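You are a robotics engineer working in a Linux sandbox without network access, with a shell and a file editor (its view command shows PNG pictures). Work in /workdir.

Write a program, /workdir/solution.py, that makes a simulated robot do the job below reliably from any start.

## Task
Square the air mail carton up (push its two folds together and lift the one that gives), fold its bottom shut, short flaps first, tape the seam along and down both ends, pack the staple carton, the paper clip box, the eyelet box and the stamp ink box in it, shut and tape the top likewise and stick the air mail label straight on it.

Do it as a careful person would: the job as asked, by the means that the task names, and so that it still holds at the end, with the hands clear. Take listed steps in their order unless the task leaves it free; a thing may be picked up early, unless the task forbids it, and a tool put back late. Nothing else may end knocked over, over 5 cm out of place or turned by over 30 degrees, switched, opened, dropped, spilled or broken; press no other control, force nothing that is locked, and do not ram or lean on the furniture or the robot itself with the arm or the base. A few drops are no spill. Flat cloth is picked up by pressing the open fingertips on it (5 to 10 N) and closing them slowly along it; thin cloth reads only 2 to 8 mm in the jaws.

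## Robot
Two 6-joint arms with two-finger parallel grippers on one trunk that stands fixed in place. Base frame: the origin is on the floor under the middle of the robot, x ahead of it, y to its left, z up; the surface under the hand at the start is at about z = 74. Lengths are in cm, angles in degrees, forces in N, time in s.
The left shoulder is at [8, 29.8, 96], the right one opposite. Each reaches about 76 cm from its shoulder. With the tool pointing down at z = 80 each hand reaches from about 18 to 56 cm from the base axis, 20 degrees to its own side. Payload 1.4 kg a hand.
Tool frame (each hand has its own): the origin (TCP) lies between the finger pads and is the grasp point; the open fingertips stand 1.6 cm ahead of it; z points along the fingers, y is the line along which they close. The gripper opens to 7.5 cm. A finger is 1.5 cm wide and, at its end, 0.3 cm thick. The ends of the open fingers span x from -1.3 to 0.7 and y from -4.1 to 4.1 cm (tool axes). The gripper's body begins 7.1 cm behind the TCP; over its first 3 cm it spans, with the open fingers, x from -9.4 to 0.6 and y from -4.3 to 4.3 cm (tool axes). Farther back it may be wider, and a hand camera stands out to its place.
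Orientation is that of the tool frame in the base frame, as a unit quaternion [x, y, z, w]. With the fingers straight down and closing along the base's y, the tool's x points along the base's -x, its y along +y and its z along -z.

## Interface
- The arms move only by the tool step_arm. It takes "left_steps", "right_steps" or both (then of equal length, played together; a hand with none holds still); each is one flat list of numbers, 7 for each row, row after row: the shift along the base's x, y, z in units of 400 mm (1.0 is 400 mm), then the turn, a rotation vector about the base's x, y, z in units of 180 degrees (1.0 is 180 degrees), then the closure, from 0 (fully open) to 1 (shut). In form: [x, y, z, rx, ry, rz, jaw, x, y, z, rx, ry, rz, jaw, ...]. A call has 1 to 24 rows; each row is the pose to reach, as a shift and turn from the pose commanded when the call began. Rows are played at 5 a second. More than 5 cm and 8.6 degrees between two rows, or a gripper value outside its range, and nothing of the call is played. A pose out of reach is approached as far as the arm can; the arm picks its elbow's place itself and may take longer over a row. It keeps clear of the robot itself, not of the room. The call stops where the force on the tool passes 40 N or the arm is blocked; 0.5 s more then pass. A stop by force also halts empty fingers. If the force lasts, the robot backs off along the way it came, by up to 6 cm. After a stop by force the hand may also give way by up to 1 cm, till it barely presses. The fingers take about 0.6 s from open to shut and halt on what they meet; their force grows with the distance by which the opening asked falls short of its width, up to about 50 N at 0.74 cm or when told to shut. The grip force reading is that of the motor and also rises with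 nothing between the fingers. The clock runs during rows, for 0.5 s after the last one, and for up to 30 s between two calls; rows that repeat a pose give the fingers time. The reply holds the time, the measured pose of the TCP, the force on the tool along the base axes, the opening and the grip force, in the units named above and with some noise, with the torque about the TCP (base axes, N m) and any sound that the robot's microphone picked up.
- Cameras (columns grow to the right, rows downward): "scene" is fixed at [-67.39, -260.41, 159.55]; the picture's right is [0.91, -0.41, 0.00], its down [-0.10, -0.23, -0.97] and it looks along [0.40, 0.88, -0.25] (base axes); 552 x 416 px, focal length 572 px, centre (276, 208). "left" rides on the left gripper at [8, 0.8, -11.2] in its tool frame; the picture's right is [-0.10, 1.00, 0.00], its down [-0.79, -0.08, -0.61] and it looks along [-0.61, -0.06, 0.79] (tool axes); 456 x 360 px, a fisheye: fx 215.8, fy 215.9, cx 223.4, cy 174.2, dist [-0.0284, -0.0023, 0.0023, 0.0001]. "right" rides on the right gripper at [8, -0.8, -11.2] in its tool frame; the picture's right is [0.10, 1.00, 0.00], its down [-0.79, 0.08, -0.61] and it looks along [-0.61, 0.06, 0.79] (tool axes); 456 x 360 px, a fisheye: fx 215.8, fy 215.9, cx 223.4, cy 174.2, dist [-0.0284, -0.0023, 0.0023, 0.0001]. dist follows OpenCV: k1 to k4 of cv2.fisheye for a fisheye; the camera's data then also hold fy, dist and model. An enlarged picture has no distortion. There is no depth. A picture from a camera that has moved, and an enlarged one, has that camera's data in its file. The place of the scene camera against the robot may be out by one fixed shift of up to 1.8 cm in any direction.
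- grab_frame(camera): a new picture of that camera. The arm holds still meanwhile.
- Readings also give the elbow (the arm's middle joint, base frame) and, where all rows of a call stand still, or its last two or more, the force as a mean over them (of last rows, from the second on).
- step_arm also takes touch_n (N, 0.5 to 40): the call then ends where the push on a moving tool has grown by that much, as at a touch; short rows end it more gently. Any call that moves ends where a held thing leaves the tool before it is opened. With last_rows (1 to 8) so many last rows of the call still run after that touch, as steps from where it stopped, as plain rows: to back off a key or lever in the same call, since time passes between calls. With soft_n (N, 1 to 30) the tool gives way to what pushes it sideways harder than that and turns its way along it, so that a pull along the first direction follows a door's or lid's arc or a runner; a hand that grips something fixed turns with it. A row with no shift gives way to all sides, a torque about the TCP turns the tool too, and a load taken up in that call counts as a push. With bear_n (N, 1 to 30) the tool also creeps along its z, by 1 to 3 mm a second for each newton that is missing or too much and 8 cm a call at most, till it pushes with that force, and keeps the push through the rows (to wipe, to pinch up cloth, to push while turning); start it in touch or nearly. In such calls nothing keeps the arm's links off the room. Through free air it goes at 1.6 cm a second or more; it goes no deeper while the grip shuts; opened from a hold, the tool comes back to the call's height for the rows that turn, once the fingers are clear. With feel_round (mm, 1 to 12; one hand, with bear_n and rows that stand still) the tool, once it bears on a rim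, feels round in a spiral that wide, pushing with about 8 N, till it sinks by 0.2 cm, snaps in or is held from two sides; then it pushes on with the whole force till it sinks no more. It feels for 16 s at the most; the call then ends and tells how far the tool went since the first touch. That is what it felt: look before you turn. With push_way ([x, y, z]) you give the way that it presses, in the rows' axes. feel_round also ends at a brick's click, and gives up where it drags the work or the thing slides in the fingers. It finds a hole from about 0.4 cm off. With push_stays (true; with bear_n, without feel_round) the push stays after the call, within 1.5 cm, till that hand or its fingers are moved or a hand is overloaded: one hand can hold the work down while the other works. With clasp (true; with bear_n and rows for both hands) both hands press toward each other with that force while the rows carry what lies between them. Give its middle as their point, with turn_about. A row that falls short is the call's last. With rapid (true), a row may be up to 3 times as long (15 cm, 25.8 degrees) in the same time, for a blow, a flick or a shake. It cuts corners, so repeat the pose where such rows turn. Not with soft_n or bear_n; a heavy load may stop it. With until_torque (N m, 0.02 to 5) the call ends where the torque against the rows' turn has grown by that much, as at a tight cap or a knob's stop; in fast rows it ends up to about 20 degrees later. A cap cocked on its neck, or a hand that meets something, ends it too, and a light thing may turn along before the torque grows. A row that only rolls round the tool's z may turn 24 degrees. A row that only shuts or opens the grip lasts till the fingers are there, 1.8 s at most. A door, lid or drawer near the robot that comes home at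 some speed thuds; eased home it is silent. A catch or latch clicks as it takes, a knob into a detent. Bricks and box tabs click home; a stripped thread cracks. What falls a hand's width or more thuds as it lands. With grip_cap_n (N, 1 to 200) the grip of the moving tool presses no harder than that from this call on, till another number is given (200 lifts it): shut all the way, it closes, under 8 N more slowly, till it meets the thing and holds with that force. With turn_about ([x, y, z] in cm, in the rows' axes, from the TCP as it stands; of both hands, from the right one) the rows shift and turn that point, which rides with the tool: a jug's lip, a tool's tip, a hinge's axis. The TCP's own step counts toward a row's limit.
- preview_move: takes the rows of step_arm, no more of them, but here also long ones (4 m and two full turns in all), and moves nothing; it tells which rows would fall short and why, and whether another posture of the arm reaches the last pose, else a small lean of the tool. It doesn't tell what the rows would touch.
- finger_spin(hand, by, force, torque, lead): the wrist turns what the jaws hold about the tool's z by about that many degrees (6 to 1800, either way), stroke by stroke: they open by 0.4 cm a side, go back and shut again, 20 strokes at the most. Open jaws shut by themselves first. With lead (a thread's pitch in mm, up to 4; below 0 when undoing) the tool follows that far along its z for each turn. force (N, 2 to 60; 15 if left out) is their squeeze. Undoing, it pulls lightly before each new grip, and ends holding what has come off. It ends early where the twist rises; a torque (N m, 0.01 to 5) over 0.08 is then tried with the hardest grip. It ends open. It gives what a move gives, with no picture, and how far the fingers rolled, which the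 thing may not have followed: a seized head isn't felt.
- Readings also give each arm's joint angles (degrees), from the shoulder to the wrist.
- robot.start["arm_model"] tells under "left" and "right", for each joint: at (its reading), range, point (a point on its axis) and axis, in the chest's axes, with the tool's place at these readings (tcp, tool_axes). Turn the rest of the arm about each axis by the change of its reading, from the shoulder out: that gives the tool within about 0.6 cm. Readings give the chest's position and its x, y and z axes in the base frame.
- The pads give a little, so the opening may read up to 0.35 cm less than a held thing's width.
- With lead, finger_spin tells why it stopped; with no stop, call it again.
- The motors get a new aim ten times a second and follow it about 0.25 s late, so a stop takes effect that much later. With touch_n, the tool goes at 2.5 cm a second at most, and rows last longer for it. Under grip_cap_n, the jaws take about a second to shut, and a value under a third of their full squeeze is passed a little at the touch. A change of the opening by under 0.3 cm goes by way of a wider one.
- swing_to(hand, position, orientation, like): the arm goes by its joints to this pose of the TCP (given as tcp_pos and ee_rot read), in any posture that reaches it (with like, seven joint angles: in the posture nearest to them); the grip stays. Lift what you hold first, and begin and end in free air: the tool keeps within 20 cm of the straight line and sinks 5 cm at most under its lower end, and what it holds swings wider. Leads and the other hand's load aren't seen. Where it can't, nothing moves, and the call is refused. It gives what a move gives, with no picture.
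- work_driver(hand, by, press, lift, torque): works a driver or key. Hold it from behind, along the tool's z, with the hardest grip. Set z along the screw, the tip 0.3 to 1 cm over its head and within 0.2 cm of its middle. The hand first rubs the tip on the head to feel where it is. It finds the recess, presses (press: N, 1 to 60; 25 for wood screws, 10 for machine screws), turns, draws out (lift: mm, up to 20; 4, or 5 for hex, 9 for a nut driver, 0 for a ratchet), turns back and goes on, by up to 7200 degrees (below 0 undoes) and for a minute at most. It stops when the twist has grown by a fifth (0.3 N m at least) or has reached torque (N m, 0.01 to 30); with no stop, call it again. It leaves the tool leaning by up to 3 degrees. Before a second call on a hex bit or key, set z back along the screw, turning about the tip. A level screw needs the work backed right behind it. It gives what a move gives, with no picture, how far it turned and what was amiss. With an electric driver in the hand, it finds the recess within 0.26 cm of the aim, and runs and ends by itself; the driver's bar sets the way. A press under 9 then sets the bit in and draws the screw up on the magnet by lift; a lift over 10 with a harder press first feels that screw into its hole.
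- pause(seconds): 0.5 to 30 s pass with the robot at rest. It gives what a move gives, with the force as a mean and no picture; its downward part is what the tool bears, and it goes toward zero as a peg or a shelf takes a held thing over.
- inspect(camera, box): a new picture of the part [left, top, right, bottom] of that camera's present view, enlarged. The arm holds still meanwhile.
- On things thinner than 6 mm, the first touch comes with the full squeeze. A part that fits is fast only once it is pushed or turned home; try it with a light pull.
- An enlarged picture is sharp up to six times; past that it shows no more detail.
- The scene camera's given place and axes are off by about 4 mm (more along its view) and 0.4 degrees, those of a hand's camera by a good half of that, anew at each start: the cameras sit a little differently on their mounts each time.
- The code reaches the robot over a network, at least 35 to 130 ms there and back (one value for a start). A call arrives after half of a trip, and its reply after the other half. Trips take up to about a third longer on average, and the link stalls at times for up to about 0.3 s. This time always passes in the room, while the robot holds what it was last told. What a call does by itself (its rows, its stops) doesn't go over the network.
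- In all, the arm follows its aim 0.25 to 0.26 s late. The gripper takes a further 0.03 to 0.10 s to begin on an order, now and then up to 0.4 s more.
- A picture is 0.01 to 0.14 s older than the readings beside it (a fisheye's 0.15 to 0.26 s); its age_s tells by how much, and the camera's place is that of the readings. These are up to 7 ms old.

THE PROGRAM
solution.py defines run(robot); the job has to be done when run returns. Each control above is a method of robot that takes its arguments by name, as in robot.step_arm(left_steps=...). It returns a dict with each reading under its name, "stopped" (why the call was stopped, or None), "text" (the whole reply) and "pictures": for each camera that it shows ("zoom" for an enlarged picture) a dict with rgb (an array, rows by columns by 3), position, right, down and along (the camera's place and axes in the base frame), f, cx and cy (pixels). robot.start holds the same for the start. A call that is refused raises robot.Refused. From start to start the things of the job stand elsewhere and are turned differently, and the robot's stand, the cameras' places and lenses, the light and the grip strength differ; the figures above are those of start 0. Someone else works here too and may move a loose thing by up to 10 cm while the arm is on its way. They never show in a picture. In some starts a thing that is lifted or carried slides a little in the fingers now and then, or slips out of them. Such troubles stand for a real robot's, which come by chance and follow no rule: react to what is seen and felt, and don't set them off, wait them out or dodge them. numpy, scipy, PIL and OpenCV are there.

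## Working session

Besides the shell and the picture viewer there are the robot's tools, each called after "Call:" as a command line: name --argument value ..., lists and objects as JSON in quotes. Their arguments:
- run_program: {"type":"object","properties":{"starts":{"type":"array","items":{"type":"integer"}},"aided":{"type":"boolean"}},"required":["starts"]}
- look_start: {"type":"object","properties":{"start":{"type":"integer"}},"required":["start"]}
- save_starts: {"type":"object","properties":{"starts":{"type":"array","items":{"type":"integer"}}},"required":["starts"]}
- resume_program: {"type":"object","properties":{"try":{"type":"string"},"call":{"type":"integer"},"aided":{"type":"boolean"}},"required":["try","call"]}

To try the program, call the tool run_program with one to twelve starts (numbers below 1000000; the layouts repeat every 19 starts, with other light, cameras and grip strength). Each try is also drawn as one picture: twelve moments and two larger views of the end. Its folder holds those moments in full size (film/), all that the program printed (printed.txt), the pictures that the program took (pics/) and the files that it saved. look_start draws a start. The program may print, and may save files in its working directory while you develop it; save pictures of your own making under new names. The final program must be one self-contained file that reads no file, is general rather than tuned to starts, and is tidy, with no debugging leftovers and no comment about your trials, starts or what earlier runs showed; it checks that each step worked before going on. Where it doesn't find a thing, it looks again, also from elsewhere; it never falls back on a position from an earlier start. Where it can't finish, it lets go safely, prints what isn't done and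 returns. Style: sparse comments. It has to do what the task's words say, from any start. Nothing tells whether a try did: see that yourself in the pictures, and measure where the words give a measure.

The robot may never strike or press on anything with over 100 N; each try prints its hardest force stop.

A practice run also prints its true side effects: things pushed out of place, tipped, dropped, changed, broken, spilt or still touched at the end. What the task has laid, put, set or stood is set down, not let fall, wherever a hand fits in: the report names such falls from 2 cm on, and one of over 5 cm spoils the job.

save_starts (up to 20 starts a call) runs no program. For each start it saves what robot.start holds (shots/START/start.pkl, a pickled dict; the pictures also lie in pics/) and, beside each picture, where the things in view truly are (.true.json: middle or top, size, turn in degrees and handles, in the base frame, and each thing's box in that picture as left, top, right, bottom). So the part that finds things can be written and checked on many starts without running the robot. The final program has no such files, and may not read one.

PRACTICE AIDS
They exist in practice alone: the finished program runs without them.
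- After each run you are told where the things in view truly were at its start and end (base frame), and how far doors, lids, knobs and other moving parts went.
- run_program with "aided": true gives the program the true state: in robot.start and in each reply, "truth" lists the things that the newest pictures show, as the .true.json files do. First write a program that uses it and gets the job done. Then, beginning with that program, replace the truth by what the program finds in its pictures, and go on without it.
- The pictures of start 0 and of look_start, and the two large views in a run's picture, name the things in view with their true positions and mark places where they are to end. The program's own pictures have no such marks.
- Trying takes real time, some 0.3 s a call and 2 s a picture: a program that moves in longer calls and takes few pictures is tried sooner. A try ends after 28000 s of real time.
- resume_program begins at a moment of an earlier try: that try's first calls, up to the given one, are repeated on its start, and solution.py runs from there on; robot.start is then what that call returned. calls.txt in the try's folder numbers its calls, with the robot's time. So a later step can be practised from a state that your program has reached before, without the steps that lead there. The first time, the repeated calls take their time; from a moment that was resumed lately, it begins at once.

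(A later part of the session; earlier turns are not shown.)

View /workdir/pics/chk.png

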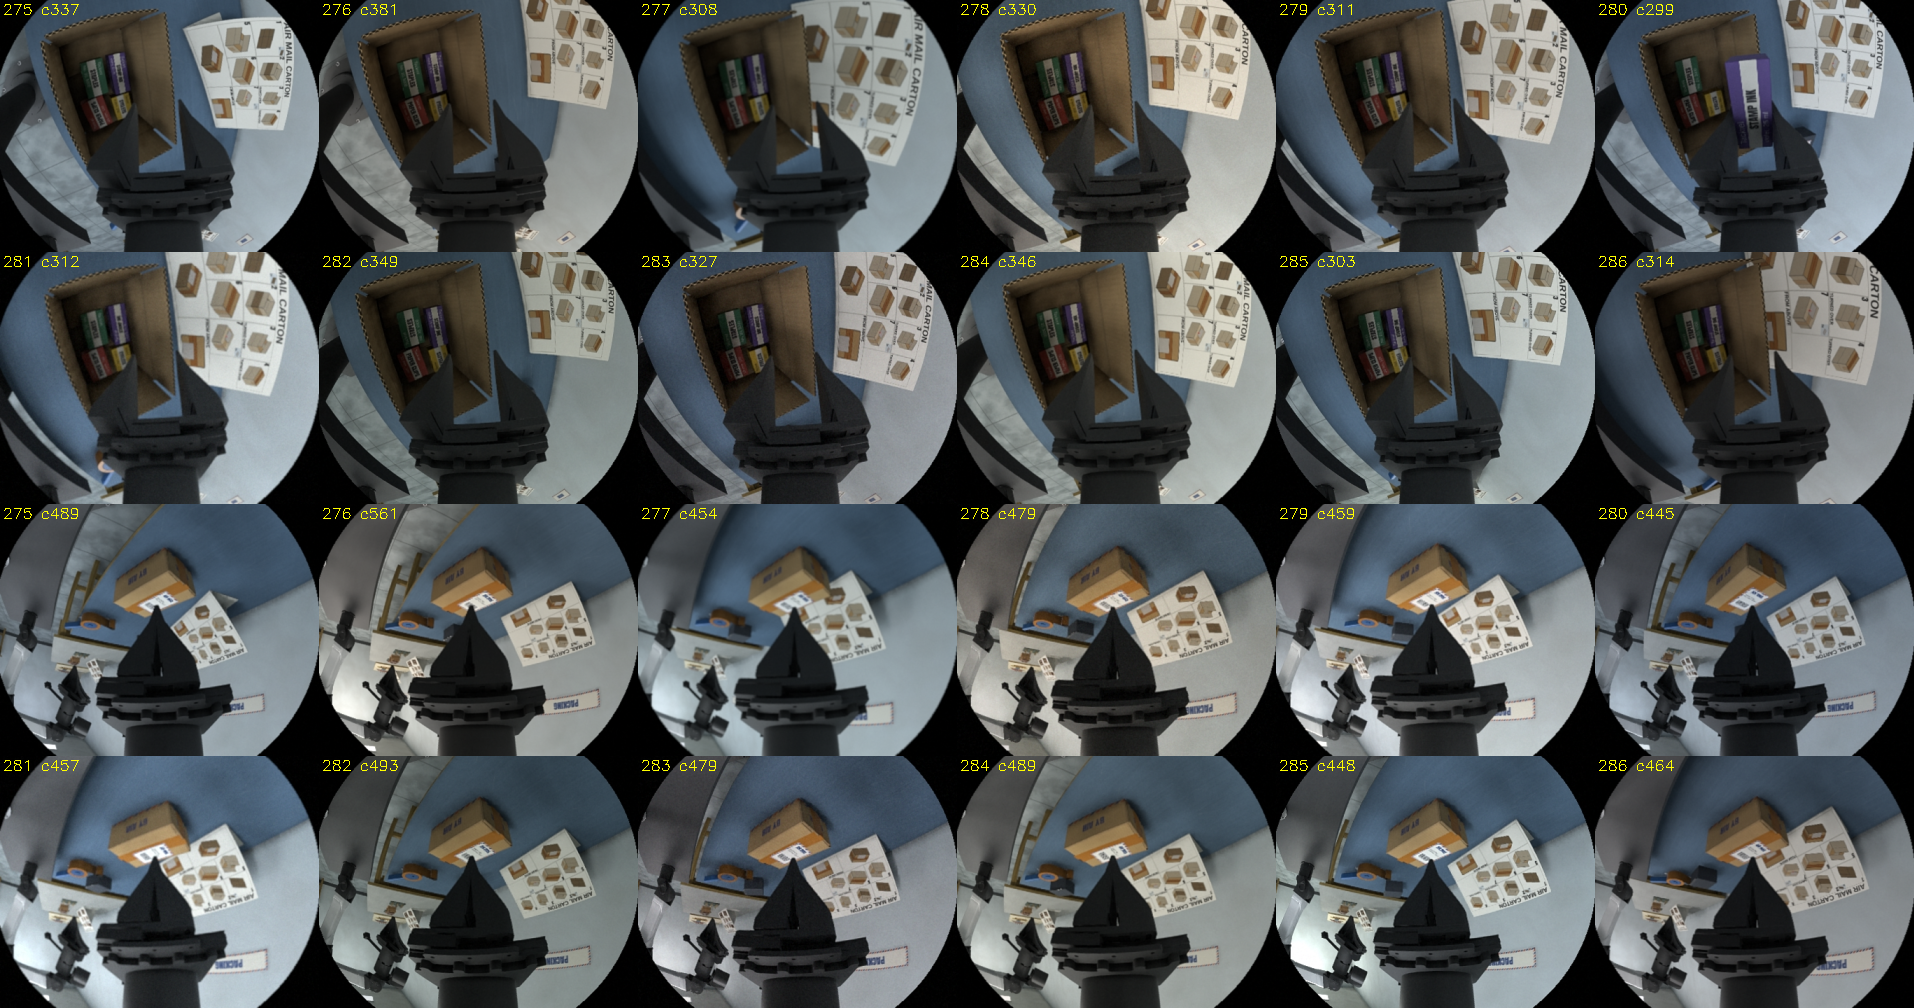

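View /workdir/pics/m.png

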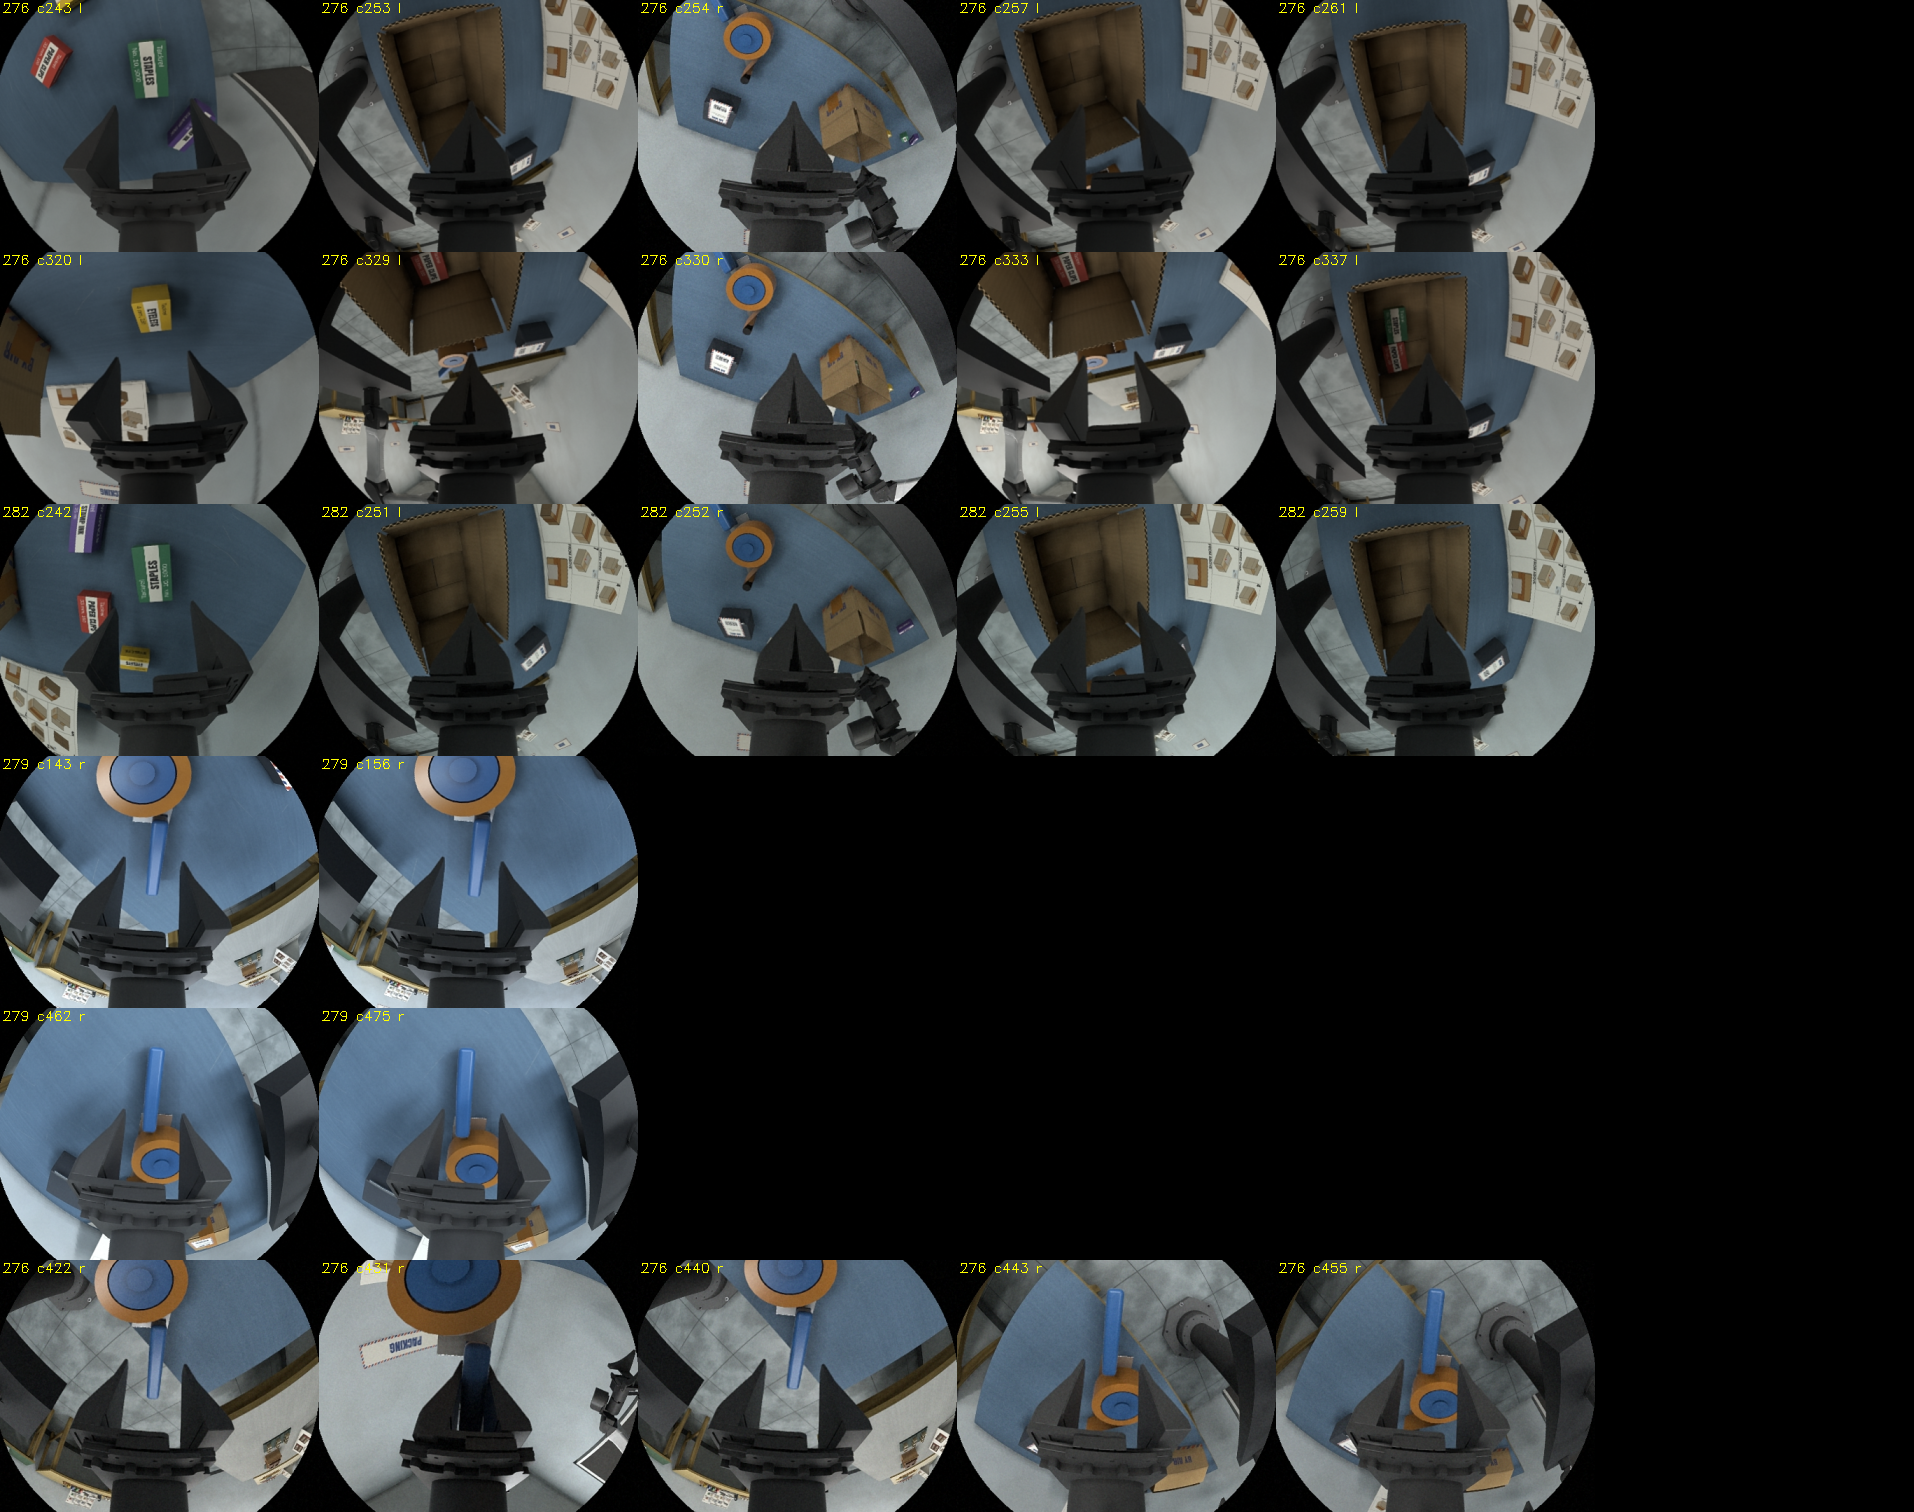

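```bash
cd /workdir && python3 - <<'E'
import glob,cv2,numpy as np
ims=[]
for d in sorted(glob.glob('runs/078_*')):
    L=[l.split() for l in open(d+'/calls.txt')]
    g=[i for i,l in enumerate(L) if l[3][0]=='g']; fs=dict(zip(g,sorted(glob.glob(d+'/pics/*.png'))[3:]))
    i=[i for i in g if 'left' in fs[i]][-1]
    im=cv2.resize(cv2.imread(fs[i])[45:175,140:300],None,fx=2.5,fy=2.5,interpolation=cv2.INTER_CUBIC); cv2.putText(im,d[-3:],(2,14),0,.5,(0,255,255),1); ims.append(im)
    if d.endswith('280'): extra=[cv2.resize(cv2.imread(fs[j]),(400,325)) for j in g if 298<j<312][:4]
ims+=extra+[ims[0]*0]*(4-len(extra))
cv2.imwrite('pics/chk.png',np.vstack([np.hstack(ims[i:i+4]) for i in range(0,16,4)]))
E
cmp solution.py dev/final_v7.py && grep -n "open(\|import \|truth" solution.py
```

```text
2:import contextlib
3:import copy
4:import functools
5:import itertools
7:import cv2
8:import numpy as np
9:from scipy.linalg import block_diag
10:from scipy.spatial.distance import cdist
11:from scipy.spatial.transform import Rotation
```

View /workdir/pics/chk.png

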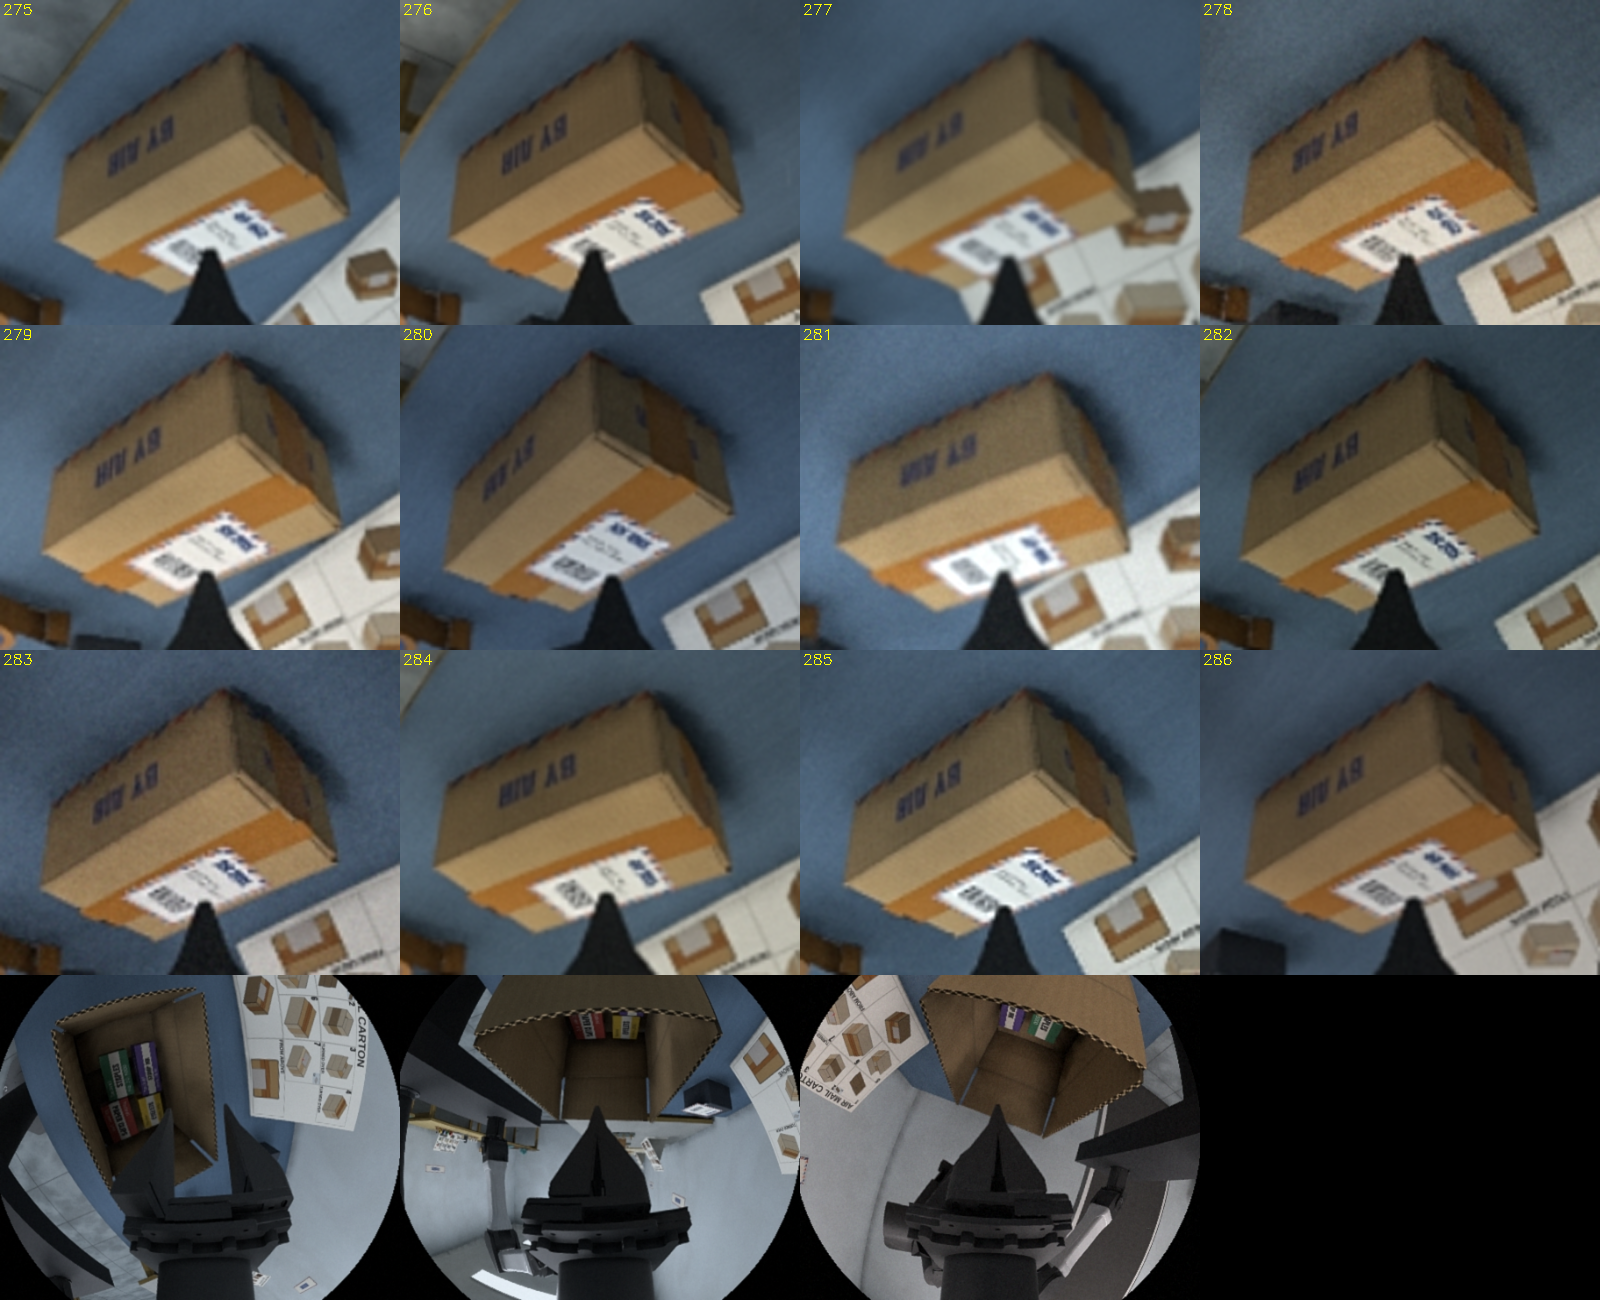

